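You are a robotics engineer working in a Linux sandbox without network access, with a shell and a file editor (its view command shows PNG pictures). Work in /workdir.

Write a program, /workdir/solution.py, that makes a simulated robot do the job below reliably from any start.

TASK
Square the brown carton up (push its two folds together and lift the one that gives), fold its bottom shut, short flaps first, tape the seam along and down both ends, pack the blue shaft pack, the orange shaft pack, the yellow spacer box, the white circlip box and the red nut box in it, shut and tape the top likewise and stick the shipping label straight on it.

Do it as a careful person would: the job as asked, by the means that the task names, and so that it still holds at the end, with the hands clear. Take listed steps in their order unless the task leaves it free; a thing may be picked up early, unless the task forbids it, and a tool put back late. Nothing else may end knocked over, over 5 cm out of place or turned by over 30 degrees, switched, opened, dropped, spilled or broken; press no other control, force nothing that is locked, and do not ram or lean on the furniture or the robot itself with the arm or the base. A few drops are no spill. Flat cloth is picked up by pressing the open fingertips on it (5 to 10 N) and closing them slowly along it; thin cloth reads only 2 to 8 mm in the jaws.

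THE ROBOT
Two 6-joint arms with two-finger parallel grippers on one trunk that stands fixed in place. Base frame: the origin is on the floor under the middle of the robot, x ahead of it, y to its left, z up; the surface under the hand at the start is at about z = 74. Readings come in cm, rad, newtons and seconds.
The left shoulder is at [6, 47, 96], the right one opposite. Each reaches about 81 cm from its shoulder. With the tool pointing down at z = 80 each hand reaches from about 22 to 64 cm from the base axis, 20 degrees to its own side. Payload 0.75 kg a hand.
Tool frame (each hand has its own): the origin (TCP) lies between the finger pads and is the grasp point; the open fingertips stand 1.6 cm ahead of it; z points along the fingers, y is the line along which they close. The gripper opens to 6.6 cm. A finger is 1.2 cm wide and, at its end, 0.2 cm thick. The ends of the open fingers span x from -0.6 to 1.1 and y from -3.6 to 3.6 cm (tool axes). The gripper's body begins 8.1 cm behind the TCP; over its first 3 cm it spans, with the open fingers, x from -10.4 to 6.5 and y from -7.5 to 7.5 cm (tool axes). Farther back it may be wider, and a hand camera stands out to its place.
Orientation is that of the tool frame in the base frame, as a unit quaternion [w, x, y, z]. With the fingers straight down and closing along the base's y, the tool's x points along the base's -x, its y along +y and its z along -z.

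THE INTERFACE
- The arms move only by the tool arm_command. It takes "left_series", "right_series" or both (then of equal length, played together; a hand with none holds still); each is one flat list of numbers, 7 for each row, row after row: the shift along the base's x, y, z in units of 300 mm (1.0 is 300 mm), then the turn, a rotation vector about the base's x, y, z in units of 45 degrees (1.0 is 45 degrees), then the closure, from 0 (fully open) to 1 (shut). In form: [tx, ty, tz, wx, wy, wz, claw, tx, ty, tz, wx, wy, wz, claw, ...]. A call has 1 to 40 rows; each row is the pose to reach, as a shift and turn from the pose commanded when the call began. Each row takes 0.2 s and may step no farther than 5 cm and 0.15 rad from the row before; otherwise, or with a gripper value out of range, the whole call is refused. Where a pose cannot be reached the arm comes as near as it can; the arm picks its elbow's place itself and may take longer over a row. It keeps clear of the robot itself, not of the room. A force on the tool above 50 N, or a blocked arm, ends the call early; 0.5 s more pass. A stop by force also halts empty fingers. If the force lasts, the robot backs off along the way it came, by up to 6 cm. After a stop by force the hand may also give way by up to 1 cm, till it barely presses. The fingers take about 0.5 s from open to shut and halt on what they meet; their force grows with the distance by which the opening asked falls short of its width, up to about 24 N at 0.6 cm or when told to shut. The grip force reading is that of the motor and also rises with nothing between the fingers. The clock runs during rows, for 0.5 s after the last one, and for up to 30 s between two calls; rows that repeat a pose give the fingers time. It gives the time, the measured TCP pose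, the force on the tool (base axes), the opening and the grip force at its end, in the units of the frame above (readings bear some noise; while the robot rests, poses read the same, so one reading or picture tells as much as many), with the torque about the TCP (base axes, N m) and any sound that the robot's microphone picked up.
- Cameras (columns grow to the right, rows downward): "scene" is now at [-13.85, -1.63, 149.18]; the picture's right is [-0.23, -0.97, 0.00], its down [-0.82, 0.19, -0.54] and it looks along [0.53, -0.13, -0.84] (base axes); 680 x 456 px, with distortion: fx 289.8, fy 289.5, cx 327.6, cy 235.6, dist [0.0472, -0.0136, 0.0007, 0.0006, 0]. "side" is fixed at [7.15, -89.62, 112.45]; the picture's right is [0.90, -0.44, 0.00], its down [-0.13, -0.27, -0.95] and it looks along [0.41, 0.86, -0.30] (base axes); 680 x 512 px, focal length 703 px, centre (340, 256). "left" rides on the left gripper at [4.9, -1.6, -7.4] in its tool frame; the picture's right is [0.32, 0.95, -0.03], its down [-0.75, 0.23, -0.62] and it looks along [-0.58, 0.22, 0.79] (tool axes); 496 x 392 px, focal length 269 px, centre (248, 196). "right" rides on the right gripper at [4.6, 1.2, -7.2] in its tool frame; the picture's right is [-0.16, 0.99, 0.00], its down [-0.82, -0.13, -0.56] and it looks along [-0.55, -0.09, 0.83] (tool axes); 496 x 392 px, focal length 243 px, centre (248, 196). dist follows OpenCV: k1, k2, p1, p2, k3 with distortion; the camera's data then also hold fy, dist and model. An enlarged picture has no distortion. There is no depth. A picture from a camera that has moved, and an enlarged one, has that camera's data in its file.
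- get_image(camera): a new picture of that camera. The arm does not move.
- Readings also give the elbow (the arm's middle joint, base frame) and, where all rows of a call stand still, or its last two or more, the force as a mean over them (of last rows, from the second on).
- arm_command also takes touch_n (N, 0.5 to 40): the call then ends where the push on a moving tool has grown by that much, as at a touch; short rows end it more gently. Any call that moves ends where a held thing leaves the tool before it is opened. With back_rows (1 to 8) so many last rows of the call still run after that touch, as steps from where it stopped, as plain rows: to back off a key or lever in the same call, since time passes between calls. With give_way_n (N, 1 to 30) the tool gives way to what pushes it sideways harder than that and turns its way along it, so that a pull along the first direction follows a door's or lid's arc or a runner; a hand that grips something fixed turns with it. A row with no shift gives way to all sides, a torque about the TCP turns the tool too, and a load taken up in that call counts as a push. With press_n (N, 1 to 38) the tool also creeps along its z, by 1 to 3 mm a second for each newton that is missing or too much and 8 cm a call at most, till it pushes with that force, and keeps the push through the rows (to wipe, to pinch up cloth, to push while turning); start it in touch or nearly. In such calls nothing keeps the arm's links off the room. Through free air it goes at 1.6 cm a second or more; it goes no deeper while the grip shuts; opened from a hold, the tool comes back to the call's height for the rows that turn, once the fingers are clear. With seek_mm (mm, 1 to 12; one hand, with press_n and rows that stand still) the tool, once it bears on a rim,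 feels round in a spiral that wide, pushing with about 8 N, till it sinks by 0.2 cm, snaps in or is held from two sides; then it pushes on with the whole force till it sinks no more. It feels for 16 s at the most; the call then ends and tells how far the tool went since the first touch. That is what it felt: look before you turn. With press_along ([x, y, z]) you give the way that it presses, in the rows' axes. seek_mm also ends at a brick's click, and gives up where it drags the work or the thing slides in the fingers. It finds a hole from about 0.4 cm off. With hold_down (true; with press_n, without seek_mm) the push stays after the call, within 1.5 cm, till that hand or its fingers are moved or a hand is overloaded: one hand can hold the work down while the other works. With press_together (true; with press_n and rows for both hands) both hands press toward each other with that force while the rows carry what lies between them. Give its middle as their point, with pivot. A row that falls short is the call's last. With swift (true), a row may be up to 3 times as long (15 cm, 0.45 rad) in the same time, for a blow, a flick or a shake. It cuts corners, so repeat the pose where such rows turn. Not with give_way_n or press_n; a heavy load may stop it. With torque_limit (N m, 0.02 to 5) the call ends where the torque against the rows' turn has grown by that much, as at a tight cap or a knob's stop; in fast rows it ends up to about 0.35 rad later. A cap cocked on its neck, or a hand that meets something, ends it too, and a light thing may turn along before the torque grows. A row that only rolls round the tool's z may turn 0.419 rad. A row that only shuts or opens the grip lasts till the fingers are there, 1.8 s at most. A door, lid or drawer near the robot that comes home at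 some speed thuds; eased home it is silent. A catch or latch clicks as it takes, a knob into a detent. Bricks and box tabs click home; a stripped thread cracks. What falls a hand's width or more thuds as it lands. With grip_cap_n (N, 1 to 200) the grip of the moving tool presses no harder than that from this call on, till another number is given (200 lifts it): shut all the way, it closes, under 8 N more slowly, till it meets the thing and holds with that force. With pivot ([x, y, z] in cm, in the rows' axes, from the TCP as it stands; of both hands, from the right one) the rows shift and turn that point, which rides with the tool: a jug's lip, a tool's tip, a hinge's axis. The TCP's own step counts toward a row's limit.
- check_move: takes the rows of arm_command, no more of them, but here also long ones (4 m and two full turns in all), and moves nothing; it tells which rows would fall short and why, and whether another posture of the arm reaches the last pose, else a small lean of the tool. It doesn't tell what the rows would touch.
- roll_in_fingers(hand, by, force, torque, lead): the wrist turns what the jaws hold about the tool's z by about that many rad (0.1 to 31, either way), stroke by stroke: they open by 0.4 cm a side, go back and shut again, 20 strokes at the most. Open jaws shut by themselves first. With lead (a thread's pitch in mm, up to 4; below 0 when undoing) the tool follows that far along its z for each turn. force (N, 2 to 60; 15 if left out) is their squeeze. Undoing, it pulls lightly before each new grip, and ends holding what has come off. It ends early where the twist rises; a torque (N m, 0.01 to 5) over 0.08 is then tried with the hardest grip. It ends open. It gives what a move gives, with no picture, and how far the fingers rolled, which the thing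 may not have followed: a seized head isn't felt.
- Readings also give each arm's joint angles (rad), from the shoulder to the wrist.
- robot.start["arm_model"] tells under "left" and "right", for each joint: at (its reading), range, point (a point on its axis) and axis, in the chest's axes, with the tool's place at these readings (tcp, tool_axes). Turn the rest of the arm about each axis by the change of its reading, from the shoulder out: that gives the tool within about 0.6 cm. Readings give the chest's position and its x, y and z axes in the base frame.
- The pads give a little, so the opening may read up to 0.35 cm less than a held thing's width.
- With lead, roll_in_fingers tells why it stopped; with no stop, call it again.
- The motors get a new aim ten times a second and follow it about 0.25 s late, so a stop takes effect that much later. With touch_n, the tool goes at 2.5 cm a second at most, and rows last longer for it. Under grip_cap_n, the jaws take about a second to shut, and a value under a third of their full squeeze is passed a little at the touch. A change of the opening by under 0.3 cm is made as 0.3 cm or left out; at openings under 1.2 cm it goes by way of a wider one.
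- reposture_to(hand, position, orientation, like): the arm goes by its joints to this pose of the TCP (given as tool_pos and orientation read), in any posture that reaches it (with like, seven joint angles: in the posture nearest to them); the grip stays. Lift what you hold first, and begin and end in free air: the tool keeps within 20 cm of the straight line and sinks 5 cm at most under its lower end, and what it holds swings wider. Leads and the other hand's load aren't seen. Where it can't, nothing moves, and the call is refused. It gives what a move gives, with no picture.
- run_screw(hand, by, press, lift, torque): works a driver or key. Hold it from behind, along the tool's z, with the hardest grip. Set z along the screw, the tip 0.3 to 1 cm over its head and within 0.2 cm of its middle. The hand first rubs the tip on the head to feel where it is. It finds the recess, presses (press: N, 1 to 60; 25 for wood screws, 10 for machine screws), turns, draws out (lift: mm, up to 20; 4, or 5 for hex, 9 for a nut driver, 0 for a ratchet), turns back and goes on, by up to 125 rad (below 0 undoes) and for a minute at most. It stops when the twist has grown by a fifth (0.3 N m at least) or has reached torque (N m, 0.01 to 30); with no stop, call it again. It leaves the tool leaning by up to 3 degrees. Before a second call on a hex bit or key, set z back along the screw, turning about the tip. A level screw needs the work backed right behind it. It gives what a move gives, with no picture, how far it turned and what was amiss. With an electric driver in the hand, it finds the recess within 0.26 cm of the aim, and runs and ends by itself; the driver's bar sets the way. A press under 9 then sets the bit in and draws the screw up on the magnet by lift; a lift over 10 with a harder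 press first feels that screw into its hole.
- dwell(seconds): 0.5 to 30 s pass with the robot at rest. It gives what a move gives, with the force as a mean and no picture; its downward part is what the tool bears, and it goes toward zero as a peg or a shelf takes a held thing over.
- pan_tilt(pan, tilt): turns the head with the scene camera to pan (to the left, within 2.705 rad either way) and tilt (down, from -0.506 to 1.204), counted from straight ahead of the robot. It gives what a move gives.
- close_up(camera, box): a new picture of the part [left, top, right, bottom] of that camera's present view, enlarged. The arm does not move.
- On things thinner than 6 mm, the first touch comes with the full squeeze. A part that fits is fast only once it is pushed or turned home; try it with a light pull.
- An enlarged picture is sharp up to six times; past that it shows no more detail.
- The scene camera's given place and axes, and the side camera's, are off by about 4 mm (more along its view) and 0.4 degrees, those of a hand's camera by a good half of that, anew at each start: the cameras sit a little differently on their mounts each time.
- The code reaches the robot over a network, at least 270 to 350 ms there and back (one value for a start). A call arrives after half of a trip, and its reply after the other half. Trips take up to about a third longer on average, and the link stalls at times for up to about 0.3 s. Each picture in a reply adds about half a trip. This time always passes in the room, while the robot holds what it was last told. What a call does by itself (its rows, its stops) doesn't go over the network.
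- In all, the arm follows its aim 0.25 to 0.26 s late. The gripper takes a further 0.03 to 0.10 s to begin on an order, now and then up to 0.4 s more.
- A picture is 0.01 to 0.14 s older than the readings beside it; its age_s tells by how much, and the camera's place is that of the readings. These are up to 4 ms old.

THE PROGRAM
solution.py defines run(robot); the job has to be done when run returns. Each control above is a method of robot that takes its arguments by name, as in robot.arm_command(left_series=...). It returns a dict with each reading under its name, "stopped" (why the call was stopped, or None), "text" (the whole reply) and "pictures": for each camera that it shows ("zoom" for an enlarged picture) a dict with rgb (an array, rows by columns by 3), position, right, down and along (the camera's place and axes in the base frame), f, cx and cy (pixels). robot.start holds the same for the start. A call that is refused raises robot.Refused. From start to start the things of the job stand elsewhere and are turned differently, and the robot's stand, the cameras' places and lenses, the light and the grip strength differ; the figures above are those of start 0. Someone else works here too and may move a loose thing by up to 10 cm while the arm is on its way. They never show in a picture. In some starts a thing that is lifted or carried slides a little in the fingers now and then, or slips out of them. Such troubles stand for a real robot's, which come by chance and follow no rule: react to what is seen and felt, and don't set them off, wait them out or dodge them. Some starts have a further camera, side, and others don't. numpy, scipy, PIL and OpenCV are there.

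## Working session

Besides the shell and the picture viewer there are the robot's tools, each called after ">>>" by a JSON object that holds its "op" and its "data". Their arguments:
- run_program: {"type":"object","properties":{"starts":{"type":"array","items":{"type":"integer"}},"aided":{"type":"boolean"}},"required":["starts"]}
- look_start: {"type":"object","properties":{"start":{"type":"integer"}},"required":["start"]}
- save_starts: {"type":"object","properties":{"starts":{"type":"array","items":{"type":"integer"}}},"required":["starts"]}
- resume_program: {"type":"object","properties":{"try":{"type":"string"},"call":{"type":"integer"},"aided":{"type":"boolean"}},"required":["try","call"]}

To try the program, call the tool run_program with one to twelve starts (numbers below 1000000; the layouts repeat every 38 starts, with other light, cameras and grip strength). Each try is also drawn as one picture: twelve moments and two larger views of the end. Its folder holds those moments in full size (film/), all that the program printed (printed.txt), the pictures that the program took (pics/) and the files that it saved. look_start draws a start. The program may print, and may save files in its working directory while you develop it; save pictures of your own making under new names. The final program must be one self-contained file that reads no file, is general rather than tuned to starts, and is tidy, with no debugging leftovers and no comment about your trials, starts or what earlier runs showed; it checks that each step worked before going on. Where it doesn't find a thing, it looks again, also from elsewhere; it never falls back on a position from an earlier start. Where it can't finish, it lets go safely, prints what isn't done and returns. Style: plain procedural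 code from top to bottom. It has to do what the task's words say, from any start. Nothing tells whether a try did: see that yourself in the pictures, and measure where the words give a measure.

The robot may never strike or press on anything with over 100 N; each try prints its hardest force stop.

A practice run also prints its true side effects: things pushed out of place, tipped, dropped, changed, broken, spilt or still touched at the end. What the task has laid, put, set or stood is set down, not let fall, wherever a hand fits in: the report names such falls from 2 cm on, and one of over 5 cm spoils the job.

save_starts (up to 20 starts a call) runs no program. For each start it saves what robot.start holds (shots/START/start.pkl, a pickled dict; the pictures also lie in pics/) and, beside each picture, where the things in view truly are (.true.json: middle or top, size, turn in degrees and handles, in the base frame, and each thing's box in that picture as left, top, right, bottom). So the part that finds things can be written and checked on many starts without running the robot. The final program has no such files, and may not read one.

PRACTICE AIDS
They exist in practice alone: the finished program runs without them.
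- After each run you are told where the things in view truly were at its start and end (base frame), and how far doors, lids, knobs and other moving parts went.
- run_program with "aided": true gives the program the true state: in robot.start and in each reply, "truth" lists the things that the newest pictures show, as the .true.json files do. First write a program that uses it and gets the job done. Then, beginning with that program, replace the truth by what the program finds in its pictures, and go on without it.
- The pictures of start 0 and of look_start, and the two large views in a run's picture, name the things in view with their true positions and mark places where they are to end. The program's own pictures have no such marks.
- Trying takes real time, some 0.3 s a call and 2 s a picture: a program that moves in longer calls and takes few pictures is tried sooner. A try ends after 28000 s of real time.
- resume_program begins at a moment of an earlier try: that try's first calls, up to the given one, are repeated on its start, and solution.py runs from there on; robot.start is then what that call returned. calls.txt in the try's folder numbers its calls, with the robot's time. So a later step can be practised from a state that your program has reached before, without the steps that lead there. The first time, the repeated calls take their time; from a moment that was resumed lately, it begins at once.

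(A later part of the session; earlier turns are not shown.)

```bash
cd /workdir && cat prog/a_core.py
```

```text
"""Squares a carton up, shuts and tapes its bottom, packs it, shuts and tapes its top, and labels it.

Lengths are in cm, forces in newtons and angles in degrees, but joint angles in rad.
A hand's pose is (point between the fingertips, tool axes as columns, opening).
A carton's axes are u (along it, toward the right arm), w (across it, away from the robot) and Z.
"""
import contextlib
import functools
import heapq
import itertools
import re

import cv2
import numpy as np
from scipy.optimize import least_squares
from scipy.spatial import cKDTree
from scipy.spatial.transform import Rotation

X, Y, Z = np.eye(3)
FLAT = np.array([1.0, 1.0, 0.0])
CUBE = np.array(list(itertools.product((-1.0, 1.0), repeat=3)))
HANDS = ("left", "right")
OTHER = {"left": "right", "right": "left"}
SIDE = {"left": 1.0, "right": -1.0}

link = {}     # the robot and its latest readings
arms = {}     # for each hand: where it was sent, how it is calibrated and what it holds
world = {}    # what has been found out about the workplace
things = {}   # where each thing was last seen, as a block: (middle, axes, half sizes)
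solids = {}   # what the arms keep clear of: name -> list of blocks


class Trouble(Exception):
    """A step did not work out."""


# ------------------------------------------------------------------ geometry

def unit(v):
    return np.asarray(v, float) / np.linalg.norm(v, axis=-1, keepdims=True)


def length(v):
    return np.linalg.norm(v, axis=-1)


def cos_sin(angle):
    return np.cos(np.radians(angle)), np.sin(np.radians(angle))


def matrix_of(rotation_vector):
    return Rotation.from_rotvec(rotation_vector).as_matrix()


def vector_of(rotation_matrix):
    return Rotation.from_matrix(rotation_matrix).as_rotvec()


def turn(axis, angle):
    return matrix_of(unit(axis) * np.radians(angle))


def angle_between(a, b):
    """Angle in rad between two sets of axes."""
    return np.arccos(np.clip(((a * b).sum((-1, -2)) - 1) / 2, -1, 1))


def heading(yaw):
    return np.array([*cos_sin(yaw), 0.0])


def yaw_of(direction):
    return np.degrees(np.arctan2(direction[1], direction[0]))


def corners_of(middle, axes, half):
    return middle + CUBE * half @ axes.T


def shift_between(block, other):
    """How far the corner of a block that moves most is from its place in the other."""
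    return length(corners_of(*block) - corners_of(*other)).max()


def in_frame(frame, tip, fingers, opening):
    """A pose that is given in the own frame of a thing."""
    return frame[0] + frame[1] @ tip, frame[1] @ fingers, opening


def lean(toward, angle):
    """Straight down, swung toward a level direction."""
    c, s = cos_sin(angle)
    return s * unit(toward) - c * Z


def tool(z, x=None, y=None):
    """Tool axes with the fingers along z and with x or y as near as can be to the one given."""
    z = unit(z)
    x = unit(np.cross(y, z) if x is None else x - z * (z @ x))
    return np.column_stack([x, np.cross(z, x), z])


# ------------------------------------------------------------------ the arms' model

UPPER_ARM, FOREARM, ELBOW_KINK = 30.59, 30.0, 0.196
TCP_TO_TIP = np.array([0.25, 0.0, 1.6])
WRIST_TO_TIP = TCP_TO_TIP + 19.97 * Z
FULL_OPENING = 6.6
JOINT_LOW = np.array([-3.054, -1.815, 0.58, -3.054, -1.832, -3.054])
JOINT_HIGH = np.array([3.054, 1.221, 3.0, 3.054, 2.199, 3.054])
JOINT_STIFFNESS = np.array([200.0, 250.0, 420.0, 110.0, 200.0, 20.0])
LOAD_FRICTION = np.array([0, 0.52, 0, 0, 0, 0])
AS_BUILT = np.zeros(11)   # a calibration: six joint offsets, the shoulder's shift and its tilt

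# Balls (x, y, z from the fingertips, radius) that fill a finger and the rest of the left hand.
FINGER_BALLS = np.array([[0, 0.2, -0.4, 0.45], [0, 0.6, -2.6, 1.0], [-0.2, 1.1, -5.2, 1.7], [-0.2, 1.2, -7.8, 2.2]])
HAND_BALLS = np.array([[x, y, -11.0, 1.35] for x in (-2.2, 1.8) for y in (-6.2, -4.1, -1.6, 1.6, 4.1, 6.2)] + [[-0.2, y, -11.0, 1.35] for y in (-6.2, 6.2)]
                      + [[4.6, -1.2, -9.6, 1.6], [-9.3, 0, -13.2, 3.0], [-4.5, 0, -15.5, 3.0],
                         [0, 0, -14.5, 3.3], [0, 0, -18.0, 3.3], [0, 0, -21.6, 3.5]])
FOREARM_BALLS = np.array([[0.22, 5.0], [0.45, 3.5], [0.65, 3.0], [0.82, 3.0], [1.0, 4.0]])   # share of the way to the elbow, radius


def shoulder(hand):
    return np.array([6.0, 47.0 * SIDE[hand], 96.0])


def joint_turn(axis, angles):
    i, j = (axis + 1) % 3, (axis + 2) % 3
    m = np.zeros(np.shape(angles) + (3, 3))
    m[..., axis, axis] = 1
    m[..., i, i] = m[..., j, j] = np.cos(angles)
    m[..., j, i] = np.sin(angles)
    m[..., i, j] = -m[..., j, i]
    return m


def arm_points(hand, joints, calibration=None):
    """Fingertip point, tool axes, wrist and elbow for one posture or for rows of postures."""
    cal = arms[hand]["calibration"] if calibration is None else calibration
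    q = np.moveaxis(joints + cal[:6], -1, 0)
    waist = matrix_of([cal[9], cal[10], 0]) @ joint_turn(2, -SIDE[hand] * q[0])
    elbow = shoulder(hand) + cal[6:9] + (waist @ joint_turn(1, q[1] + ELBOW_KINK))[..., 2] * UPPER_ARM
    forearm = waist @ joint_turn(1, q[1] + q[2])
    wrist = elbow + forearm[..., 2] * FOREARM
    axes = forearm @ joint_turn(2, -SIDE[hand] * q[3]) @ joint_turn(1, q[4]) @ joint_turn(2, -SIDE[hand] * q[5])
    return wrist + axes @ WRIST_TO_TIP, axes, wrist, elbow


def postures_for(hand, tips, axes):
    """Both wrist postures for each of n poses (n, 2, 6); too far a pose gives a straight elbow."""
    cal, sign = arms[hand]["calibration"], -SIDE[hand]
    base = matrix_of([cal[9], cal[10], 0])
    out = (tips - axes @ WRIST_TO_TIP - shoulder(hand) - cal[6:9]) @ base
    reach = np.clip(length(out), 1.0, UPPER_ARM + FOREARM - 1e-6)
    azimuth, slope = np.arctan2(out[:, 1], out[:, 0]), np.arctan2(length(out[:, :2]), out[:, 2])
    upper = slope - np.arccos((UPPER_ARM ** 2 + reach ** 2 - FOREARM ** 2) / (2 * UPPER_ARM * reach)) - ELBOW_KINK
    fore = slope + np.arccos((FOREARM ** 2 + reach ** 2 - UPPER_ARM ** 2) / (2 * FOREARM * reach))
    m = np.swapaxes(base @ joint_turn(2, azimuth) @ joint_turn(1, fore), 1, 2) @ axes
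    both = [[sign * azimuth, upper, fore - upper, sign * np.arctan2(flip * m[:, 1, 2], flip * m[:, 0, 2]),
             flip * np.arccos(np.clip(m[:, 2, 2], -1, 1)), sign * np.arctan2(flip * m[:, 2, 1], -flip * m[:, 2, 0])]
            for flip in (1, -1)]
    return (np.moveaxis(np.array(both), -1, 0) - cal[:6] + np.pi) % (2 * np.pi) - np.pi


def joint_margin(joints):
    return np.minimum(joints - JOINT_LOW, JOINT_HIGH - joints).min(-1)


def point_rates(hand, joints, offset):
    """A point that rides on the tool, and how far it goes per rad of each joint (n, 3, 6)."""
    tips, axes = arm_points(hand, joints[:, None] + 1e-5 * np.eye(7, 6))[:2]
    points = tips + axes @ offset
    return points[:, 6], np.swapaxes(points[:, :6] - points[:, 6:], 1, 2) / 1e-5


def arm_balls(hand, joints, opening, loaded=True):
    """Middles (n, k, 3) and radii (k) of balls that fill the hand, what it holds and the forearm."""
    tips, axes, wrist, elbow = arm_points(hand, joints)
    balls = np.vstack([FINGER_BALLS, FINGER_BALLS * [1, -1, 1, 1], HAND_BALLS * [1, SIDE[hand], 1, 1]] + [arms[hand]["load"]] * loaded)
    spread = np.outer(np.r_[[0.5] * 4, [-0.5] * 4, np.zeros(len(balls) - 8)], Y)
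    on_hand = tips[:, None] + (balls[:, :3] + np.reshape(opening, (-1, 1, 1)) * spread) @ np.swapaxes(axes, 1, 2)
    on_forearm = wrist[:, None] + FOREARM_BALLS[:, :1] * (elbow - wrist)[:, None]
    return np.concatenate([on_hand, on_forearm], 1), np.r_[balls[:, 3], FOREARM_BALLS[:, 1]]


def gaps_to(points, blocks):
    """For each block, how far each of the points is from it; below zero inside."""
    middles, axes, halves = (np.array(part, float) for part in zip(*blocks))
    beyond = np.abs(np.swapaxes(axes, 1, 2) @ (np.reshape(points, (-1, 3)).T - middles[..., None])) - halves[..., None]
    return np.sqrt((np.maximum(beyond, 0) ** 2).sum(1)) + np.minimum(beyond.max(1), 0)


def gap_to(points, blocks):
    """How far each point is from the nearest of the blocks."""
    return gaps_to(points, blocks).min(0).reshape(np.shape(points)[:-1]) if blocks else np.full(np.shape(points)[:-1], np.inf)


def all_but(*names):
    return [block for name in solids if name not in names for block in solids[name]]


def strength_to_spare(hand, tips, axes, weight):
    """How many kg cm more the shoulder could raise."""
    tips = tips - shoulder(hand)
    wrist = tips - axes @ WRIST_TO_TIP
    elbow_out = length(wrist * FLAT) / 2 - wrist[..., 2] * np.sqrt(np.abs((UPPER_ARM / length(wrist)) ** 2 - 0.25))
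    return 126 - 0.83 * elbow_out - length((0.89 * wrist + (0.36 + 0.136 * weight) * tips) * FLAT)


def clearance(hand, joints, opening, ignore=()):
    """For each posture, the least gap between the arm and the table, the robot and all solids."""
    points, radii = arm_balls(hand, joints, opening)
    x, y, z = np.moveaxis(points, -1, 0)
    platform = np.hypot(np.maximum(x - 18, 0), np.maximum(z - 83.5, 0))
    turrets = np.hypot(np.maximum(np.hypot(x - 6, np.abs(y) - 47) - 8.7, 0), np.maximum(z - 98, 0))
    gaps = [platform - 1.2, turrets - 1.2, gap_to(points, all_but(*ignore))]
    if "table" not in ignore:
        gaps.append(z - world["table"])
    if OTHER[hand] not in ignore:
        other = arms[OTHER[hand]]
        others, other_radii = arm_balls(OTHER[hand], other["joints"][None], other["opening"])
        squares = (points ** 2).sum(-1)[..., None] + (others[0] ** 2).sum(-1) - 2 * points @ others[0].T
        gaps.append((np.sqrt(np.abs(squares)) - other_radii).min(-1))
    return (np.min(gaps, 0) - radii).min(-1)


def strength_along(hand, joints):
    """The least strength that the shoulder has to spare wherever it rises on a way. Its friction helps it to hold and to lower far more."""
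    rising = joints[1:][np.diff(joints[:, 1]) < -0.002]
    return strength_to_spare(hand, *arm_points(hand, rising)[:2], arms[hand]["weight"]).min(initial=99)


# ------------------------------------------------------------------ talking to the robot

def ask(control, **arguments):
    try:
        reply = getattr(link["robot"], control)(**arguments)
    except link["robot"].Refused as refusal:
        note("REFUSED", control, str(refusal))  # dev
        raise Trouble(str(refusal)) from refusal
    dev_reply(control, reply)  # dev
    if "left_tool_pos" in reply:
        link["readings"] = {key: value for key, value in reply.items() if key.startswith(HANDS)}
    return reply


def reading(hand, name):
    return np.array(link["readings"][f"{hand}_{name}"], float)


def joints_now(hand):
    return np.delete(reading(hand, "joint angles"), 2)


def pose_now(hand):
    return arm_points(hand, joints_now(hand))[:2]


def pose_sent(hand):
    return (*arm_points(hand, arms[hand]["joints"])[:2], arms[hand]["opening"])


def as_command(hand, joints):
    """The TCP pose that the robot has to be told in order to aim its motors at these joint angles."""
    tips, axes = arm_points(hand, joints, AS_BUILT)[:2]
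    return tips - axes @ TCP_TO_TIP, axes


def joint_lag(hand, joints, way):
    """How far weight and friction leave each joint from its aim, by the way (-1 to 1) that it last turned."""
    levers = -point_rates(hand, np.atleast_2d(joints), -15 * Z)[1][:, 2].reshape(joints.shape)
    falling = [3.5, 4.2, 11.6, 5.7, 6.4, 3.3] + levers * [0, 0.86, 0.12, 1.3, 0.6, 0]
    rising = [-3.9, -9.3, -7.7, -4.4, -4.6, -4.3] + levers * [0, 0.27, 0.13, 1.2, 0.5, 0]
    return (falling * (1 - way) + rising * (1 + way)) / 2000


def restate_command(hand):
    """Makes the commanded pose known exactly, as it is not after a stop, and tells whether that worked."""
    arm = arms[hand]
    aim = arm["joints"] - joint_lag(hand, arm["joints"], arm["way"])
    point, axes = as_command(hand, aim)
    try:
        reply = ask("reposture_to", hand=hand, position=point.tolist(), like=np.insert(aim, 2, 0).tolist(),
                    orientation=np.roll(Rotation.from_matrix(axes).as_quat(), 1).tolist())
    except Trouble:
        return False
    arm.update(aim=aim, exact=True)
    if reply["stopped"]:
        for each in HANDS:
            take_stock(each)
    return arm["exact"]


def take_stock(hand):
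    """After a stop both arms are told to stay where they are."""
    joints, way = joints_now(hand), np.zeros(6)
    arms[hand].update(joints=joints, way=way, push=np.zeros(3), exact=False, aim=joints - joint_lag(hand, joints, way))


def between(rows, places):
    """Rows read off at fractional row numbers."""
    low = np.minimum(places.astype(int), len(rows) - 2)
    share = (places - low).reshape((-1,) + (1,) * (rows.ndim - 1))
    return rows[low] * (1 - share) + rows[low + 1] * share


def split_steps(sizes):
    """Fractional row numbers that cut each step into as many parts as its size asks for."""
    return np.concatenate([[0.0]] + [k + np.arange(1, n + 1) / n for k, n in enumerate(sizes.astype(int) + 1)])


def keep_point_straight(hand, joints, places):
    """In-between postures whose first three joints keep the hand's working point on its straight line."""
    offset = arms[hand]["working point"]
    wanted = between(point_rates(hand, joints, offset)[0], places)
    joints = between(joints, places)
    for _ in range(5):
        points, rates = point_rates(hand, joints, offset)
        rates_t = np.swapaxes(rates[..., :3], 1, 2)
        joints[:, :3] += np.linalg.solve(rates_t @ rates[..., :3] + np.eye(3), rates_t @ (wanted - points)[..., None])[..., 0]
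    return joints


def motor_rows(hand, joints, openings, push):
    """Rows of: motor aims, joints, ways of turning, push and opening."""
    arm = arms[hand]
    ways = [arm["way"]]
    for change in np.diff(joints, axis=0):
        ways.append(np.clip(ways[-1] + change / 0.003, -1, 1))
    pushes = np.linspace(arm["push"], arm["push"] if push is None else push, len(joints))
    torques = arm["weight"] * point_rates(hand, joints, arm["weight point"])[1][:, 2] * (1 - LOAD_FRICTION * ways)
    torques += np.einsum("ni,nij->nj", pushes, point_rates(hand, joints, arm["working point"])[1])
    bend = torques / 100 / JOINT_STIFFNESS
    return np.column_stack([joints - joint_lag(hand, joints, np.array(ways)) + bend, joints, ways, pushes, openings])


def as_series(hand, rows):
    """Motor rows as the robot wants them: shifts and turns from the present command, and closures."""
    (point, start), (points, axes) = as_command(hand, arms[hand]["aim"]), as_command(hand, rows[:, :6])
    return np.column_stack([(points - point) / 30, vector_of(axes @ start.T) / (np.pi / 4), np.clip(1 - rows[:, 21] / FULL_OPENING, 0, 1)])


def follow(paths, push=None, **options):
    """Takes the arms along {hand: (rows of joints, openings)}, which begin where they stand.

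    push is {hand: force}: what the hand is to exert by the end, and from then on.
    """
    places = split_steps(np.max([np.abs(np.diff(joints, axis=0)).max(1) for joints, _ in paths.values()], 0) / 0.13)
    rows = {hand: motor_rows(hand, keep_point_straight(hand, joints, places), between(openings, places), (push or {}).get(hand))
            for hand, (joints, openings) in paths.items()}
    sizes = []
    for hand in paths:
        rows[hand][0, :6] = arms[hand]["aim"]
        points, axes = as_command(hand, rows[hand][:, :6])
        sizes += [length(np.diff(points, axis=0)) / 4.6, angle_between(axes[1:], axes[:-1]) / 0.14]
    places = split_steps(np.max(sizes, 0))[1:]
    rows = {hand: between(rows[hand], places) for hand in paths}
    done = 0
    while done < len(places):
        tables = {hand: as_series(hand, rows[hand][done:done + 40]) for hand in paths}
        within_half_turn = np.all([length(table[:, 3:6]) < 3.7 for table in tables.values()], 0)
        count = int(np.append(within_half_turn, False).argmin())
        reply = ask("arm_command", **{f"{hand}_series": tables[hand][:count].ravel().tolist() for hand in paths}, **options)
        stop = reply["stopped"] or " ".join(re.findall(r"\w+ hand out of reach.*", reply["text"]))
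        nearest = sum(np.abs(rows[hand][done:done + count, 6:12] - joints_now(hand)).sum(1) for hand in paths).argmin()
        count = min([count] + [max(int(row), nearest + 1) for row in re.findall(r"in row (\d+)", stop)])
        done += count
        for hand in paths:
            row = rows[hand][done - 1]
            arms[hand].update(aim=row[:6], joints=row[6:12], way=row[12:18], push=row[18:21], opening=row[21])
            dev_moved(hand, row, stop, options)  # dev
        if stop:
            return go_on_after(stop, {hand: rows[hand][done - 1:] for hand in paths}, options)
    for hand in paths:
        note_wrist_posture(hand)


def note_wrist_posture(hand):
    """A wrist may come out of its stretched posture on the other side than planned."""
    arm, astray = arms[hand], (joints_now(hand) - arms[hand]["joints"]) * [0, 0, 0, 1, 0, 1]
    if abs(astray[3]) > np.pi / 2:
        note("FLIPPED", hand)  # dev
        arm.update({key: arm[key] * [1, 1, 1, 1, -1, 1] + np.pi * np.sign(astray) for key in ("joints", "aim")})


def go_on_after(stop, rows, options):
    """Takes up the remaining rows after a harmless stop: a wrist hangs in its stretched posture, or a flap has left the fingers.

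    After any other, only a hand that had no part in it takes up its push again.
    """
    named, sent = [hand for hand in HANDS if f"{hand} hand" in stop], {hand: dict(arms[hand]) for hand in HANDS}
    if "out of reach" in stop:
        failed = reset = [hand for hand in named if abs(joints_now(hand)[4]) > 0.15 or not restate_command(hand)]
    else:
        failed, reset = [hand for hand in named if "left the tool" not in stop or arms[hand]["holds"]], HANDS
    for hand in reset:
        take_stock(hand)
    if resumed := [hand for hand in reset if not failed or hand not in (*rows, *failed)]:
        follow({hand: (np.array([arms[hand]["joints"], sent[hand]["joints"]]), np.full(2, sent[hand]["opening"])) for hand in resumed},
               {hand: sent[hand]["push"] for hand in resumed})
    if failed:
        raise Trouble(stop)
    if paths := {hand: (rest[:, 6:12], rest[:, 21]) for hand, rest in rows.items() if len(rest) > 1}:
        follow(paths, {hand: rest[-1, 18:21] for hand, rest in rows.items()}, **options)


# ------------------------------------------------------------------ moving

def waypoints(routes, step=2.0, swing=7.0):
    """Cuts {hand: poses} into equally many short steps: {hand: (points, axes, openings)}."""
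    counts = [max(max(length(poses[k + 1][0] - poses[k][0]) / step, np.degrees(angle_between(poses[k + 1][1], poses[k][1])) / swing)
                  for poses in routes.values()) for k in range(len(next(iter(routes.values()))) - 1)]
    places = split_steps(np.array(counts) * 0.999)
    low = np.minimum(places.astype(int), len(counts) - 1)
    cut = {}
    for hand, poses in routes.items():
        points, axes, openings = (np.array(part, float) for part in zip(*poses))
        turns = vector_of(axes[1:] @ np.swapaxes(axes[:-1], 1, 2))
        cut[hand] = (between(points, places), matrix_of(turns[low] * (places - low)[:, None]) @ axes[low], between(openings, places))
    return cut


def joint_path(hand, points, axes, start=None, slack=6.0):
    """The smoothest rows of joints through the waypoints, or None.

    The wrist may change over to its other posture where that turns the tool off its course by less than slack.
    """
    options = postures_for(hand, points, axes)
    margins = joint_margin(options)
    unfit = np.where(margins < 0.015, np.inf, np.maximum(0.15 - margins, 0))
    if np.isinf(unfit[1:].min(1)).any():
        return None
    before, after = options[:-1, :, None], options[1:, None]
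    halfway = arm_points(hand, (before + after) / 2)[1]
    off = np.degrees(angle_between(halfway, axes[:-1, None, None]) + angle_between(halfway, axes[1:, None, None])
                     - angle_between(axes[:-1], axes[1:])[:, None, None]) / 2
    steps = np.where(off > slack, np.inf, np.abs(after - before).sum(-1) + 0.2 * off)
    if start is None:
        total = unfit[0] + 0.2 * np.abs(options[0] - arms[hand]["joints"]).sum(-1)
    else:
        total = np.where(np.arange(2) == np.abs(options[0] - start).sum(-1).argmin(), 0.0, np.inf)
    came_from = []
    for k in range(len(steps)):
        sums = total[:, None] + steps[k]
        came_from.append(sums.argmin(0))
        total = sums.min(0) + unfit[k + 1]
    if np.isinf(total.min()):
        return None
    choices = [total.argmin()]
    for origin in came_from[::-1]:
        choices.append(origin[choices[-1]])
    joints = options[np.arange(len(options)), choices[::-1]]
    if start is not None:
        joints[0] = start
    return joints


def room_along(hand, poses, ignore=(), slack=6.0):
    """The least gap that the arm would have, to things or to its joints' ends, on straight lines through the poses; -99 if it cannot follow them."""
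    points, axes, openings = waypoints({hand: poses + poses[-1:]}, 3.0, 10.0)[hand]
    joints = joint_path(hand, points, axes, slack=slack)
    return -99.0 if joints is None else np.minimum(clearance(hand, joints, openings, ignore), 12 * joint_margin(joints) - 0.5).min()


def most_room(hand, options, route, ignore=(), enough=1.5):
    """The first of the options whose route(*option) leaves the arm enough room, or else the one that leaves most: (room, option)."""
    rooms = []
    for option in options:
        rooms.append((room_along(hand, route(*option), ignore), option))
        if rooms[-1][0] >= enough:
            break
    return max(rooms, key=lambda pair: pair[0])


def roomiest(hand, options, route, ignore=()):
    room, option = most_room(hand, options, route, ignore)
    note("roomiest", hand, room, option)  # dev
    if room < -1:
        raise Trouble(f"the {hand} hand has no room")
    return option


def eased_path(hand, points, axes, start, slack):
    """Rows of joints through the waypoints. Where the arm does not quite reach, the tool leans or rolls by a few degrees."""
    across = unit(np.cross(points - shoulder(hand), Z))
    eased = np.array([matrix_of(np.radians(angle) * axis) @ axes
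                      for angle in sorted(np.arange(-8, 8.1, 0.5), key=abs) for axis in (across, axes[..., 2])])
    margins = np.array([joint_margin(postures_for(hand, points, each)) for each in eased])
    for leeway, postures in itertools.product((slack, 2.5 * slack), ([0, 1], [0], [1])):
        least = np.argmax(margins[..., postures].max(-1) > 0.02, 0)
        joints = joint_path(hand, points, eased[least, np.arange(len(points))], start, leeway)
        if joints is not None:
            if leeway > slack or least[1:].any(): note("EASED", hand, leeway, postures, least.max() / 8)  # dev
            return joints
    dev_unreachable(hand, (points, axes))  # dev
    raise Trouble(f"the {hand} arm does not reach")


def move(step=2.0, swing=7.0, hold=0, slack=6.0, push=None, options=None, **goals):
    """Straight moves of one hand or both through lists of poses, step cm and swing degrees to a row at most."""
    routes = {hand: [pose_sent(hand)] + poses for hand, poses in goals.items()}
    longest = max(map(len, routes.values())) + hold
    cut = waypoints({hand: poses + poses[-1:] * (longest - len(poses)) for hand, poses in routes.items()}, step, swing)
    paths = {hand: (eased_path(hand, points, axes, arms[hand]["joints"], slack), openings) for hand, (points, axes, openings) in cut.items()}
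    follow(paths, push, **(options or {}))


def shifted(hand, shift, opening=None):
    """The pose that a hand was sent to, shifted."""
    point, axes, present = pose_sent(hand)
    return point + shift, axes, present if opening is None else opening


def withdraw(hand, far):
    """Moves a hand up and out, by the way that leaves it most room."""
    back = -pose_sent(hand)[1][:, 2]
    ways = [unit(way) for way in (back + Z, Z, back + 0.2 * Z, Z + 0.5 * X, Z + unit(shoulder(hand) - pose_sent(hand)[0]))]
    way = max(ways, key=lambda way: sum(min(room_along(hand, [shifted(hand, gone * way)]), gone / 2) for gone in np.linspace(1, far, 4)))
    move(step=1, **{hand: [shifted(hand, far * way)]})


def set_jaws(opening, hands, squeeze=200):
    rows = 5 if squeeze < 24 else 3
    move(hold=rows, options={"grip_cap_n": squeeze}, **{hand: [shifted(hand, 0, opening)] for hand in hands})


def exert(**pushes):
    """Lets hands that touch something push on it with these forces."""
    move(hold=4, push=pushes, **{hand: [pose_sent(hand)] for hand in pushes})


def joint_line(corners, step):
    corners = np.array(corners)
    return between(corners, split_steps(np.abs(np.diff(corners, axis=0) * [1.5, 1.5, 1.2, 1, 1, 1]).max(1) / step))


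def raised(hand, joints, up, back):
    """A posture with the wrist higher and nearer to the shoulder, and the hand turned much as before."""
    tip, axes, wrist, _ = arm_points(hand, joints)
    options = postures_for(hand, (tip + up * Z - back * unit((wrist - shoulder(hand)) * FLAT))[None], axes[None])[0]
    return np.clip(options[np.abs(options - joints).sum(1).argmin()], JOINT_LOW + 0.05, JOINT_HIGH - 0.05)


def free_way(hand, goal, opening):
    """Rows of joints through free air to a posture, by way of one or two higher ones where something is in between."""
    start, chance = arms[hand]["joints"], np.random.default_rng(0)
    ends, candidates = clearance(hand, np.array([start, goal]), opening), [[start, goal]]
    for size in np.linspace(6, 30, 150):
        first, second = (raised(hand, end, *chance.uniform([0, -0.3], 1) * size) for end in (start, goal))
        middle = raised(hand, start + (goal - start) * chance.uniform(0, 1, 6), *chance.uniform([0, -0.5], 1) * size)
        candidates += [[start, middle, goal], [start, first, second, goal], [start, first, middle, second, goal]]
    candidates.sort(key=lambda corners: np.abs(np.diff(corners, axis=0)).max(1).sum())

    def keeps_clear(joints):
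        gone = np.r_[0, np.cumsum(np.abs(np.diff(joints, axis=0)).max(1))]
        near_ends = np.minimum(ends[0] + 4 * gone, ends[1] + 4 * (gone[-1] - gone))
        return (clearance(hand, joints, opening) >= np.minimum(wanted, near_ends - dip)).all()

    for wanted, dip, strength in ((2.4, 0.2, 0), (1.2, 0.2, -3), (0.6, 0.9, -5.4)):
        for corners in candidates:
            joints = joint_line(corners, 0.12)
            if keeps_clear(joints) and keeps_clear(joint_line(corners, 0.025)) and (not arms[hand]["weight"] or strength_along(hand, joints) > strength):
                gaps, strides = clearance(hand, joints, opening), length(np.diff(arm_points(hand, joints)[0], axis=0))
                return between(joints, split_steps(strides / np.maximum(np.minimum(gaps[:-1], gaps[1:]) / 2, 1.5)))
    note("no way", hand, start, goal, ends)  # dev
    raise Trouble(f"the {hand} arm finds no free way")


def travel_to_posture(hand, goal, opening):
    """Goes through free air to a posture; once more if the wrist has ended the other way round."""
    arm = arms[hand]
    for _ in range(3):
        if np.allclose(arm["joints"], goal, atol=1e-3) and np.isclose(arm["opening"], opening):
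            return
        if not arm["exact"] and clearance(hand, arm["joints"][None], arm["opening"])[0] > 2.5:
            restate_command(hand)
        joints = free_way(hand, goal, max(opening, arm["opening"]))
        follow({hand: (joints, np.interp(np.arange(len(joints)), [0, min(4, len(joints) - 1)], [arm["opening"], opening]))})
        if not arm["exact"] or np.abs(joints_now(hand) - arm["joints"]).max() > (0.5 if arm["weight"] else 0.07):
            restate_command(hand)


def travel(hand, poses, slack=6.0):
    """Goes through free air to the first pose, in a posture from which the others can be followed."""
    points, axes, _ = waypoints({hand: poses + poses[-1:]}, 3.0, 10.0)[hand]
    travel_to_posture(hand, eased_path(hand, points, axes, None, slack)[0], poses[0][2])


def park(hand):
    """Takes an arm out of the scene camera's view of the table."""
    travel_to_posture(hand, np.array([-0.25, -0.5, 1.75, 0.0, 1.3, 0.0]), arms[hand]["opening"])


def let_go_of_load(hand):
    arms[hand].update({"holds": None, "load": np.zeros((0, 4)), "working point": np.zeros(3), "weight point": np.zeros(3), "weight": 0.0})


def wake_up(robot):
    for table in (link, arms, world, things, solids):
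        table.clear()
    link.update(robot=robot, readings={key: value for key, value in robot.start.items() if key.startswith(HANDS)})
    world.update({"table": 74.0, "table felt": False, "camera": np.zeros(6), "casts": {}, "packed": {}, "corner angle": 2.0,
                  "upper flaps": OPEN, "lower flaps": OPEN, "weights": dict(LIKELY_WEIGHTS)})
    for hand in HANDS:
        arms[hand] = {"calibration": AS_BUILT, "opening": FULL_OPENING}
        let_go_of_load(hand)
        take_stock(hand)
        restate_command(hand)
    for hand in HANDS:
        park(hand)
```

```bash
cd /workdir && cat prog/g_carry.py prog/h_shut.py prog/i_take.py
```

```text
# ------------------------------------------------------------------ carrying the carton

def standing_frame(x, y, yaw):
    """Middle and axes of the standing carton: on its open flaps or, once it is turned over, on its bottom."""
    return np.array([x, y, world["table"] + MAT + (HINGE_HEIGHTS[0] + FLAP if world["lower flaps"] == OPEN else CARTON_HALF[2])]), turn(Z, yaw)


def note_standing(place):
    things[CARTON] = (*standing_frame(*place), CARTON_HALF)
    solids[CARTON] = carton_blocks(*standing_frame(*place), world["upper flaps"], world["lower flaps"])


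@contextlib.contextmanager
def carton_imagined(blocks):
    """For planning ahead, takes the carton to be these blocks."""
    present, solids[CARTON] = solids[CARTON], blocks
    yield
    solids[CARTON] = present


def see_standing(*likely_flaps, spread=12.0, least=0.57):
    """Looks at the standing carton; gives its middle, u and w, and notes the angles of its upper flaps."""
    middle, axes, _ = things[CARTON]
    numbers = fit_carton(lambda n: carton_blocks(*standing_frame(*n[:3]), np.minimum(n[4:], 92), world["lower flaps"], n[3]),
                         [np.array([*middle[:2], yaw_of(axes[:, 0]), 90, *flaps]) for flaps in likely_flaps or [world["upper flaps"]]],
                         [2, 2, 8, 3 if world["lower flaps"] == OPEN else 0.5] + [spread] * 4, least)
    things[CARTON] = middle, axes, _ = (*standing_frame(*numbers[:3]), CARTON_HALF)
    world["upper flaps"] = np.minimum(numbers[4:], 90)
    return middle, axes[:, 0], axes[:, 1]


def see_shut():
    return see_standing(SHUT, spread=0.01, least=0.67)


def come_to_carton(plan, see=see_standing):
    """Takes hands to the start of the routes that plan() gives as {hand: poses}; anew if the carton was moved meanwhile."""
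    for _ in range(4):
        routes, (middle, axes, half) = plan(), things[CARTON]
        for hand in routes:
            travel(hand, routes[hand])
        if axes[2, 2] > 0.5:
            see()
        else:
            see_lying(middle - HALF_LENGTH * axes[:, 0], axes[:, 0], [90])
        if shift_between(things[CARTON], (middle, axes, half)) < 0.8:
            return routes
    raise Trouble("the carton does not keep still")


def along(routes, first, last, **how):
    """Moves the hands along a stretch of {hand: poses}."""
    move(**how, **{hand: poses[first:last] for hand, poses in routes.items()})


def on_short_flap(hand, middle, axes, pitch, splay, back=0.0, opening=0.0):
    """The pose in which a hand pinches the upper short flap on its side, clear of the far flap."""
    flap = turn(Y, -SIDE[hand] * splay)
    fingers = flap @ turn(X, -pitch) @ tool(-Z, x=-Y)
    tip = [-SIDE[hand] * END, np.interp(pitch, [0, 25, 37, 49], [0, 3, 1.8, 0]), HINGE_HEIGHTS[1]] + 4.9 * flap[:, 2]
    return middle + axes @ (tip + back * fingers[:, 2] / fingers[2, 2]), axes @ fingers, opening


def carrying_route(hand, goal, pitch, splay):
    """Poses that come at a short flap, lift the carton, stand it at the goal and leave it."""
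    (middle, axes, _), lift = things[CARTON], 0.5 if world["packed"] else 1.5
    start, tilt = np.array([*middle[:2], yaw_of(axes[:, 0])]), 90 * (axes[2, 2] < 0.5)
    frames = [(middle + lift * Z, axes)]
    for t in np.linspace(0.1, 1, 10):
        place, level = standing_frame(*(start + t * (goal - start)))
        c, s = cos_sin(tilt * (1 - t))
        frames.append((place + (lift + CARTON_HALF[1] * s + (HINGE_HEIGHTS[0] + FLAP) * (c - 1)) * Z, level @ turn(X, tilt * (1 - t))))
    return ([on_short_flap(hand, middle, axes, pitch, splay, back, 5.8) for back in (4.6, 0)]
            + [on_short_flap(hand, *frame, pitch, splay) for frame in frames + [standing_frame(*goal)]]
            + [on_short_flap(hand, *standing_frame(*goal), angle, splay, back, 4.5) for angle, back in ((pitch, 0), (min(pitch, -10), 5.5))])


def flap_grips():
    """Pitches and splays to pinch a short flap at, the easiest first."""
    best_pitch = 25 if things[CARTON][1][2, 2] < 0.5 else -5
    return sorted(itertools.product(range(-29, 50, 6), (10, 16, 4)), key=lambda grip: abs(grip[0] - best_pitch) + 3 * abs(grip[1] - 10))


def carry_by_flaps(goal):
    """Takes the lying or standing carton by its short flaps and stands it at the goal (x, y, yaw)."""
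    def route_of(hand):
        route = functools.partial(carrying_route, hand, goal)
        return route(*roomiest(hand, flap_grips(), route, AT_WORK))

    routes = come_to_carton(lambda: {hand: route_of(hand) for hand in HANDS})
    along(routes, 1, 2)
    set_jaws(0, HANDS)
    show("pinch")  # dev
    if min(reading(hand, "width") for hand in HANDS) < 0.12:
        along({hand: poses[1::-1] for hand, poses in routes.items()}, 0, None)
        raise Trouble("a flap is not in the jaws")
    along(routes, 2, 3, step=0.4, push=dict.fromkeys(HANDS, (7 if world["packed"] else 0) * Z))
    along(routes, 3, -3, step=1.5, swing=5)
    show("carried"); look("scene"); angles()  # dev
    along(routes, -3, -2, step=0.4, push=dict.fromkeys(HANDS, 0 * Z))
    along(routes, -2, -1, hold=2)
    along(routes, -1, None)
    note_standing(goal)
    see_standing()


def swing_end_nearer(hand):
    """Turns one end of the lying carton toward the robot by its flap. This is pinched low, or the fingers would catch the flap above."""
    def swung(angle):
        (middle, axes, _), swing = things[CARTON], turn(Z, SIDE[hand] * angle)
        return middle + 5 * SIDE[hand] * (axes - swing @ axes)[:, 0] - 2.5 * Z, swing @ axes

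    def route(pitch):
        return [on_short_flap(hand, *swung(angle), pitch, 0, back, opening) for angle, back, opening
                in ((0, 4.6, 5.8), (0, 0, 5.8), (7, 0, 0), (14, 0, 0), (14, 0, 4.5), (14, 4.6, 4.5))]

    routes = come_to_carton(lambda: {hand: route(*roomiest(hand, zip((25, 31, 19, 37, 43, 49)), route, AT_WORK))})
    along(routes, 1, 2)
    set_jaws(0, [hand])
    along(routes, 2, 4, step=0.6, swing=3)
    set_jaws(4.5, [hand])
    look("scene"); angles("swung")  # dev
    along(routes, 5, None)
    middle, axes = swung(14)
    see_lying(middle - HALF_LENGTH * axes[:, 0], axes[:, 0], [90])


def stand_up():
    """Stands the lying carton on its top. If a hand does not reach its flap, the other one first turns the carton toward it."""
    goal = world["packing place"]
    for hand in HANDS * 3:
        if most_room(hand, flap_grips(), functools.partial(carrying_route, hand, goal), AT_WORK, -1)[0] < -9:
            note("SWING", OTHER[hand])  # dev
            swing_end_nearer(OTHER[hand])
    carry_by_flaps(goal)
# ------------------------------------------------------------------ folding the flaps

def on_carton(tip, fingers, opening, hand="right"):
    """A pose that is given in the carton's own frame; for the left hand, turned by half a turn about the carton's middle."""
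    middle, axes, _ = things[CARTON]
    axes = axes @ turn(Z, 180 * (hand == "left"))
    return middle + axes @ tip, axes @ fingers, opening


def with_both(pose, rows, **how):
    """Moves both hands through pose(hand, *row) for each of the rows."""
    move(**how, **{hand: [pose(hand, *row) for row in rows] for hand in HANDS})


def slanted_routes(pose, slants, rows, hands=HANDS):
    """{hand: poses} through pose(hand, slant, *row), at the first of the slants with which that arm has room."""
    def route(hand, slant):
        return [pose(hand, slant, *row) for row in rows]

    return {hand: route(*most_room(hand, [(hand, slant) for slant in slants], route, AT_WORK, 0.3)[1]) for hand in hands}


def behind_short_flap(hand, slant, angle, back=0.0):
    """A pose with both fingertips on the outside of a short flap.

    While it is steep, the pads bear on it high up, so that the carton cannot slip sideways and fold flat between the hands.
    """
    tip = turn(Y, -angle) @ [np.interp(angle, [45, 90], [0.3, 0.7]), 0, np.interp(angle, [55, 90], [6.3, 5])]
    fingers = tool(lean(-X, np.interp(angle, [-20, 0, 22, 45], [slant, 73, 58, slant])), x=-Z)
    return on_carton([END + back, 0, HINGE_HEIGHTS[1]] + tip, fingers, 5.6, hand)


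def inside_flap(hand, slant, outward, angle, up=0.0):
    """A pose with the fingertips on the inside of a flap that leans out by this angle."""
    c, s = cos_sin(angle)
    return on_carton(outward * (CARTON_HALF - 0.9 + 6 * s) + (4.9 + 6 * c + up) * Z, tool(lean(-X, slant), x=X), 0, hand)


def astride_long_flap(hand, roll, opening, up, back=0.0, aside=3.2):
    """A pose with one finger outside a long flap and the other, whose place is given, over the short flap beside it."""
    fingers = turn(Y, 62) @ turn(Z, -roll) @ tool(-Z, x=X)
    return on_carton([END - 4.3 + back, -aside, HINGE_HEIGHTS[1] + up] + opening / 2 * fingers[:, 1], fingers, opening, hand)


def astride_seam(hand, slant, up, opening=5.0, aside=0.0):
    """A pose with a fingertip over each long flap: for the right hand near the middle, for the left one at its end."""
    return on_carton([4 if hand == "right" else 11, -aside, CARTON_HALF[2] + 0.3 + up], tool(lean(-X, slant), x=X), opening, hand)


def bend_flaps_outward(*ways):
    """Bends the short flaps (X) or the long ones (-Y) outward: opposite ones at once, so that the pushes balance."""
    rows = [(ways[0], -30, 5)] + [(way, angle) for way in ways for angle in (-25, 0, 20, 36, 37, 36, 10, -25)] + [(ways[-1], -25, 5)]
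    along(come_to_carton(lambda: slanted_routes(inside_flap, (35, 43, 50, 58, 65), rows)), 1, None, step=0.9)


def crease_short_flaps():
    """Folds both short flaps in at once. They spring back half way. A long flap that leans inward would block them."""
    if max(world["upper flaps"][::2]) > 3.5:
        bend_flaps_outward(-Y)
        see_standing(np.where([1, 0, 1, 0], -10, world["upper flaps"]))
    rows = [(-20, 2.5), (-20, 0.5)] + [(angle,) for angle in (0, 22, 45, 70, 90, 110, 80, 45)] + [(45, 6)]
    routes = come_to_carton(lambda: slanted_routes(behind_short_flap, (50, 44, 56, 38), rows))
    near, _, far, _ = world["upper flaps"]
    along(routes, 1, -3, step=0.8)
    look("scene"); angles("shorts")  # dev
    along(routes, -3, None, step=1.2)
    world["upper flaps"] = (min(near, 3), 55, min(far, 3), 55)


def drawing_over_route(hand):
    """Poses that take a hand astride its long flap: from above or, if that leans inward already, from the end."""
    angle = world["upper flaps"][2 * (hand == "left")]
    if angle > 15:
        rows = [(48, 6.6, up, back) for up, back in ((1.4, 8), (1.2, 4), (1.2, 0))]
    else:
        rows = [(20, 6.6, up, back, 4.6 - 0.11 * np.clip(angle, -25, 3)) for up, back in ((4.3, 7.5), (4.3, 2), (3.2, 0))]
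        rows += [(20, 6.6, -0.8), (35, 6.6, -0.3)]
    return [astride_long_flap(hand, *row) for row in rows + [(48, 6.6, 0), (62, 6.6, 0.2), (80, 6.6, 0.3)]]


def draw_long_flaps_over():
    """Each hand holds a short flap down with one finger, and draws a long flap over it with the other."""
    routes = come_to_carton(lambda: {hand: drawing_over_route(hand) for hand in HANDS})
    along(routes, 1, 4, step=1.2)
    exert(left=-26 * Z, right=-26 * Z)
    along(routes, 4, None, step=1, push={hand: things[CARTON][1] @ [0, -5 * SIDE[hand], -26] for hand in HANDS})
    show("rolled"); look("scene"); angles()  # dev
    for _ in range(3):
        with_both(astride_long_flap, [(80, opening, 0.3) for opening in (6.6, 4.6, 2.2)], step=0.3, hold=3, push=dict.fromkeys(HANDS, -26 * Z))
        show("closed")  # dev
        see_standing((70, 90, 70, 90), spread=3)
        if max(reading(hand, "width") for hand in HANDS) < 2.75:
            return
    raise Trouble("the long flaps do not come over the short ones")


def leave_long_flap(hand, opening):
    move(step=0.4, hold=1, push={hand: 0 * Z}, **{hand: [astride_long_flap(hand, 80, opening, 0.35)]})
    move(step=1, **{hand: [astride_long_flap(hand, 80, opening, up, back) for up, back in ((opening / 8.5, 0), (0.8, 4), (1.2, 8))]})


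def press_long_flaps_down():
    """The right hand takes both long flaps over from above, and presses them shut once the left hand is out."""
    leave_long_flap("right", 6.6)
    see_standing((40, 88, 68, 90), (30, 86, 65, 90))
    route = [astride_seam("right", 45, up, 6.6, aside) for up, aside in ((10, 3.5), (6, 3), (5.2, 0), (1.5, -0.2))]
    travel("right", route)
    move(step=0.8, right=route[1:])
    look("scene"); angles("astride"); show("astride", ["right"])  # dev
    leave_long_flap("left", 4.5)
    look("scene"); angles("fork out")  # dev
    move(step=0.5, right=[astride_seam("right", 45, 0.5, 6.6), astride_seam("right", 45, 0, 6.6)])
    exert(right=-12 * Z)
    show("held", ["right"])  # dev
    if pose_now("right")[0][2] > pose_sent("right")[0][2] + 1.2:
        raise Trouble("the flaps do not go down")
    see_shut()


def hold_shut():
    """The left hand's pads hold the long flaps and the carton down."""
    routes = come_to_carton(lambda: slanted_routes(astride_seam, (17, 19, 22, 26, 32), [(4,), (-0.1,)], ["left"]), see_shut)
    along(routes, 1, None, step=0.8)
    exert(left=-22 * Z)
    show("held", ["left"])  # dev


def fold_shut():
    """Folds the short flaps in and the long ones over them. The left hand stays and holds these down."""
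    if world["upper flaps"][2] > 72:
        return hold_shut()
    if max(world["upper flaps"][::2]) <= 15:
        crease_short_flaps()
    draw_long_flaps_over()
    ckpt()  # dev
    press_long_flaps_down()
    hold_shut()
    exert(right=0 * Z)
    move(right=[shifted("right", 5 * Z)])
    park("right")
    see_shut()
# ------------------------------------------------------------------ taking things and setting them down

GUN_GRIP, GUN_ROLLER, GUN_HANDLE = np.array([-3.3, -1.7, -1.4]), np.array([14.5, -5.15, 0.0]), 2.4
GUN_SLANT = 38   # leaning so, the fingers lie along enough of the handle to hold it against the roller's push
GUN_SLANTS, GUN_SWIVELS = range(GUN_SLANT, -15, -6), (0, 7, -7)
LIKELY_WEIGHTS = {**dict.fromkeys(PACKS, 5.5), **dict(zip(BOXES, (2.3, 1.5, 2.1))), GUN: 3.5, LABEL: 0.0}
SQUEEZES = {**dict.fromkeys(PACKS, 20), **dict.fromkeys(BOXES, 7), GUN: 200}


def check_unmoved(hand, name):
    """Looks at a thing from the hand that is about to take it. Where two sightings differ by little, their mean is taken."""
    before = things[name][0]
    if not (confirmed(name, look(hand)) or confirmed(name, look_closely(corners_of(*things[name]), 5))):
        raise Trouble(f"the {name} was moved")
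    middle, axes, half = things[name]
    if length(middle - before) < 0.9:
        note_place(name, ((middle + before) / 2, axes, half))


def come_around(hand, name, route):
    """Takes a hand through the first two poses of route() to a thing, and watches on the way that this stays where it is."""
    travel(hand, route())
    for last in (False, True):
        check_unmoved(hand, name)
        move(**{hand: route()[1:2]})
        as_seen = things[name]
        if last or confirmed(name, look(hand)):
            return note_place(name, as_seen)
        note("NEAR", name)  # dev
        move(**{hand: route()[:1]})


def gripped(hand, name):
    width = GUN_HANDLE if name == GUN else 2 * things[name][2][1]
    return -1.0 < reading(hand, "width") - width < 1.4


def balls_of(blocks):
    """Rows of x, y, z and radius of balls that fill the blocks."""
    return np.array([[*(middle + way * axes[:, 0]), length(half[1:])] for middle, axes, half in blocks
                     for way in np.linspace(-1, 1, int(half[0] / half[1]) + 1) * (half[0] - half[1])])


def note_grip(hand, name, frame):
    """Notes that a hand holds a thing whose middle and axes are now as the frame gives them."""
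    (tip, fingers), (middle, axes) = pose_now(hand), frame[:2]
    balls = balls_of(gun_blocks(middle, axes) if name == GUN else [(middle, axes, things[name][2])])
    balls[:, :3] = (balls[:, :3] - tip) @ fingers
    arms[hand].update({"holds": name, "grip": ((tip - middle) @ axes, axes.T @ fingers), "load": balls, "weight": world["weights"][name],
                       "weight point": (middle - tip) @ fingers, "working point": (middle + axes @ GUN_ROLLER * (name == GUN) - tip) @ fingers})
    solids.pop(name, None)


def close_on(hand, name):
    """Shuts the jaws on a thing, which squares itself up between them."""
    if pose_now(hand)[0][2] > pose_sent(hand)[0][2] + 0.8:
        raise Trouble(f"the fingers do not get round the {name}")
    set_jaws(0, [hand], SQUEEZES[name])
    show("grip " + name, [hand])  # dev
    if not gripped(hand, name):
        raise Trouble(f"the {name} is not in the jaws")
    (tip, fingers), (middle, axes, _) = pose_now(hand), things[name]
    squared = matrix_of(np.cross(axes[:, 1], fingers[:, 1]) * np.sign(axes[:, 1] @ fingers[:, 1])) @ axes
    offset = (tip - middle) @ axes * [1, 0, 1] + GUN_GRIP * Y * (name == GUN)
    note_grip(hand, name, (tip - squared @ offset, squared))
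    things[name], arms[hand]["first grip"] = lying_under(name, carried_frame(hand)), arms[hand]["grip"]


def grasp(hand, name, route):
    """Grips a thing. route() gives the poses that lead to the grip, from where the thing was last seen."""
    come_around(hand, name, lambda: route() + [(route()[-1][0] + 5 * Z, *route()[-1][1:])])
    move(step=0.7, hold=1, **{hand: route()[2:]})
    close_on(hand, name)


def take(hand, name, route):
    """Grips a thing and lifts it."""
    grasp(hand, name, route)
    move(step=0.5, hold=2, **{hand: [shifted(hand, 2 * Z)]})
    show("trial", [hand]); note("strength", strength_to_spare(hand, *pose_now(hand), arms[hand]["weight"]), arms[hand]["weight"])  # dev
    if pose_now(hand)[0][2] < pose_sent(hand)[0][2] - 1.2:
        world["weights"][name] += 0.8 + np.clip(strength_to_spare(hand, *pose_now(hand), arms[hand]["weight"]) / 7, 0, 0.8 if name in PACKS else 2)
        move(step=0.5, **{hand: [shifted(hand, -2 * Z)]})
        raise Trouble(f"the {name} is too heavy at this reach")
    move(step=0.8, **{hand: [shifted(hand, (8 if name == GUN else 3) * Z)]})
    show("lifted", [hand])  # dev
    if not gripped(hand, name):
        raise Trouble(f"the {name} has slipped out")


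def holding_at(hand, frame):
    """The pose that brings what a hand holds to this middle and these axes."""
    return in_frame(frame, *arms[hand]["grip"], arms[hand]["opening"])


def carried_frame(hand):
    (tip, fingers), (offset, grip) = pose_now(hand), arms[hand]["grip"]
    return tip - fingers @ grip.T @ offset, fingers @ grip.T


def lying_under(name, frame):
    """A thing as it would lie on the table right under this middle and these axes."""
    return frame[0] * FLAT + things[name][0][2] * Z, turn(Z, yaw_of(frame[1][:, 0])), things[name][2]


def see_in_hand(hand):
    """Corrects the noted grip by a picture, since a thing may slide or swing between the pads."""
    name, (middle, axes), grip = arms[hand]["holds"], carried_frame(hand), arms[hand]["grip"][0]
    if not gripped(hand, name):
        raise Trouble(f"the {name} has slipped out")

    def block(numbers):
        turned = axes @ matrix_of(np.radians(numbers[3:]))
        return middle + axes @ (grip + numbers[:3]) - turned @ grip, turned, things[name][2]

    def shape(numbers):
        return looks_of(name, block(numbers))[0]

    guesses = [np.array([0, 0, 0, 0, swing, 0]) for swing in (0, 6, -6, 12, -12, 18, -18, 25, -25, 33, -33)]
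    view = look_closely(np.vstack(shape(guesses[0])), 5)
    hidden = hidden_part(view, as_parts(solids[CARTON]) if middle[2] < things[CARTON][0][2] + 5 else ())
    numbers, agreement, seen = best_fit(view, name.split()[0], hidden, shape, guesses, [0.5, 0.1, 0.4, 2, 8, 4 if name == GUN else 0.5])
    dev_view("held", view, parts=shape(numbers)); note("in hand", name, numbers, agreement, seen, dev_off(name, block(numbers)))  # dev
    if agreement > 0.65 and seen > 0.25:
        note_grip(hand, name, block(numbers))


def put_down(hand, block):
    """Sets what a hand holds on the table, to lie like this block. The table rights a gun that has tilted in the jaws."""
    if arms[hand]["holds"] == GUN:
        arms[hand]["grip"] = arms[hand]["first grip"]
    route = [holding_at(hand, (block[0] + up * Z, block[1])) for up in (10 if arms[hand]["holds"] == GUN else 5, 3, 0)]
    travel(hand, route)
    move(step=1, **{hand: route[1:2]})
    move(step=0.5, hold=1, **{hand: route[2:]})
    leave(hand, block)


def leave(hand, block):
    note_place(arms[hand]["holds"], block)
    release(hand, FULL_OPENING)
    withdraw(hand, 7)


def release(hand, opening):
    let_go_of_load(hand)
    move(hold=1, **{hand: [pose_sent(hand)]})
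    set_jaws(opening, [hand])
```

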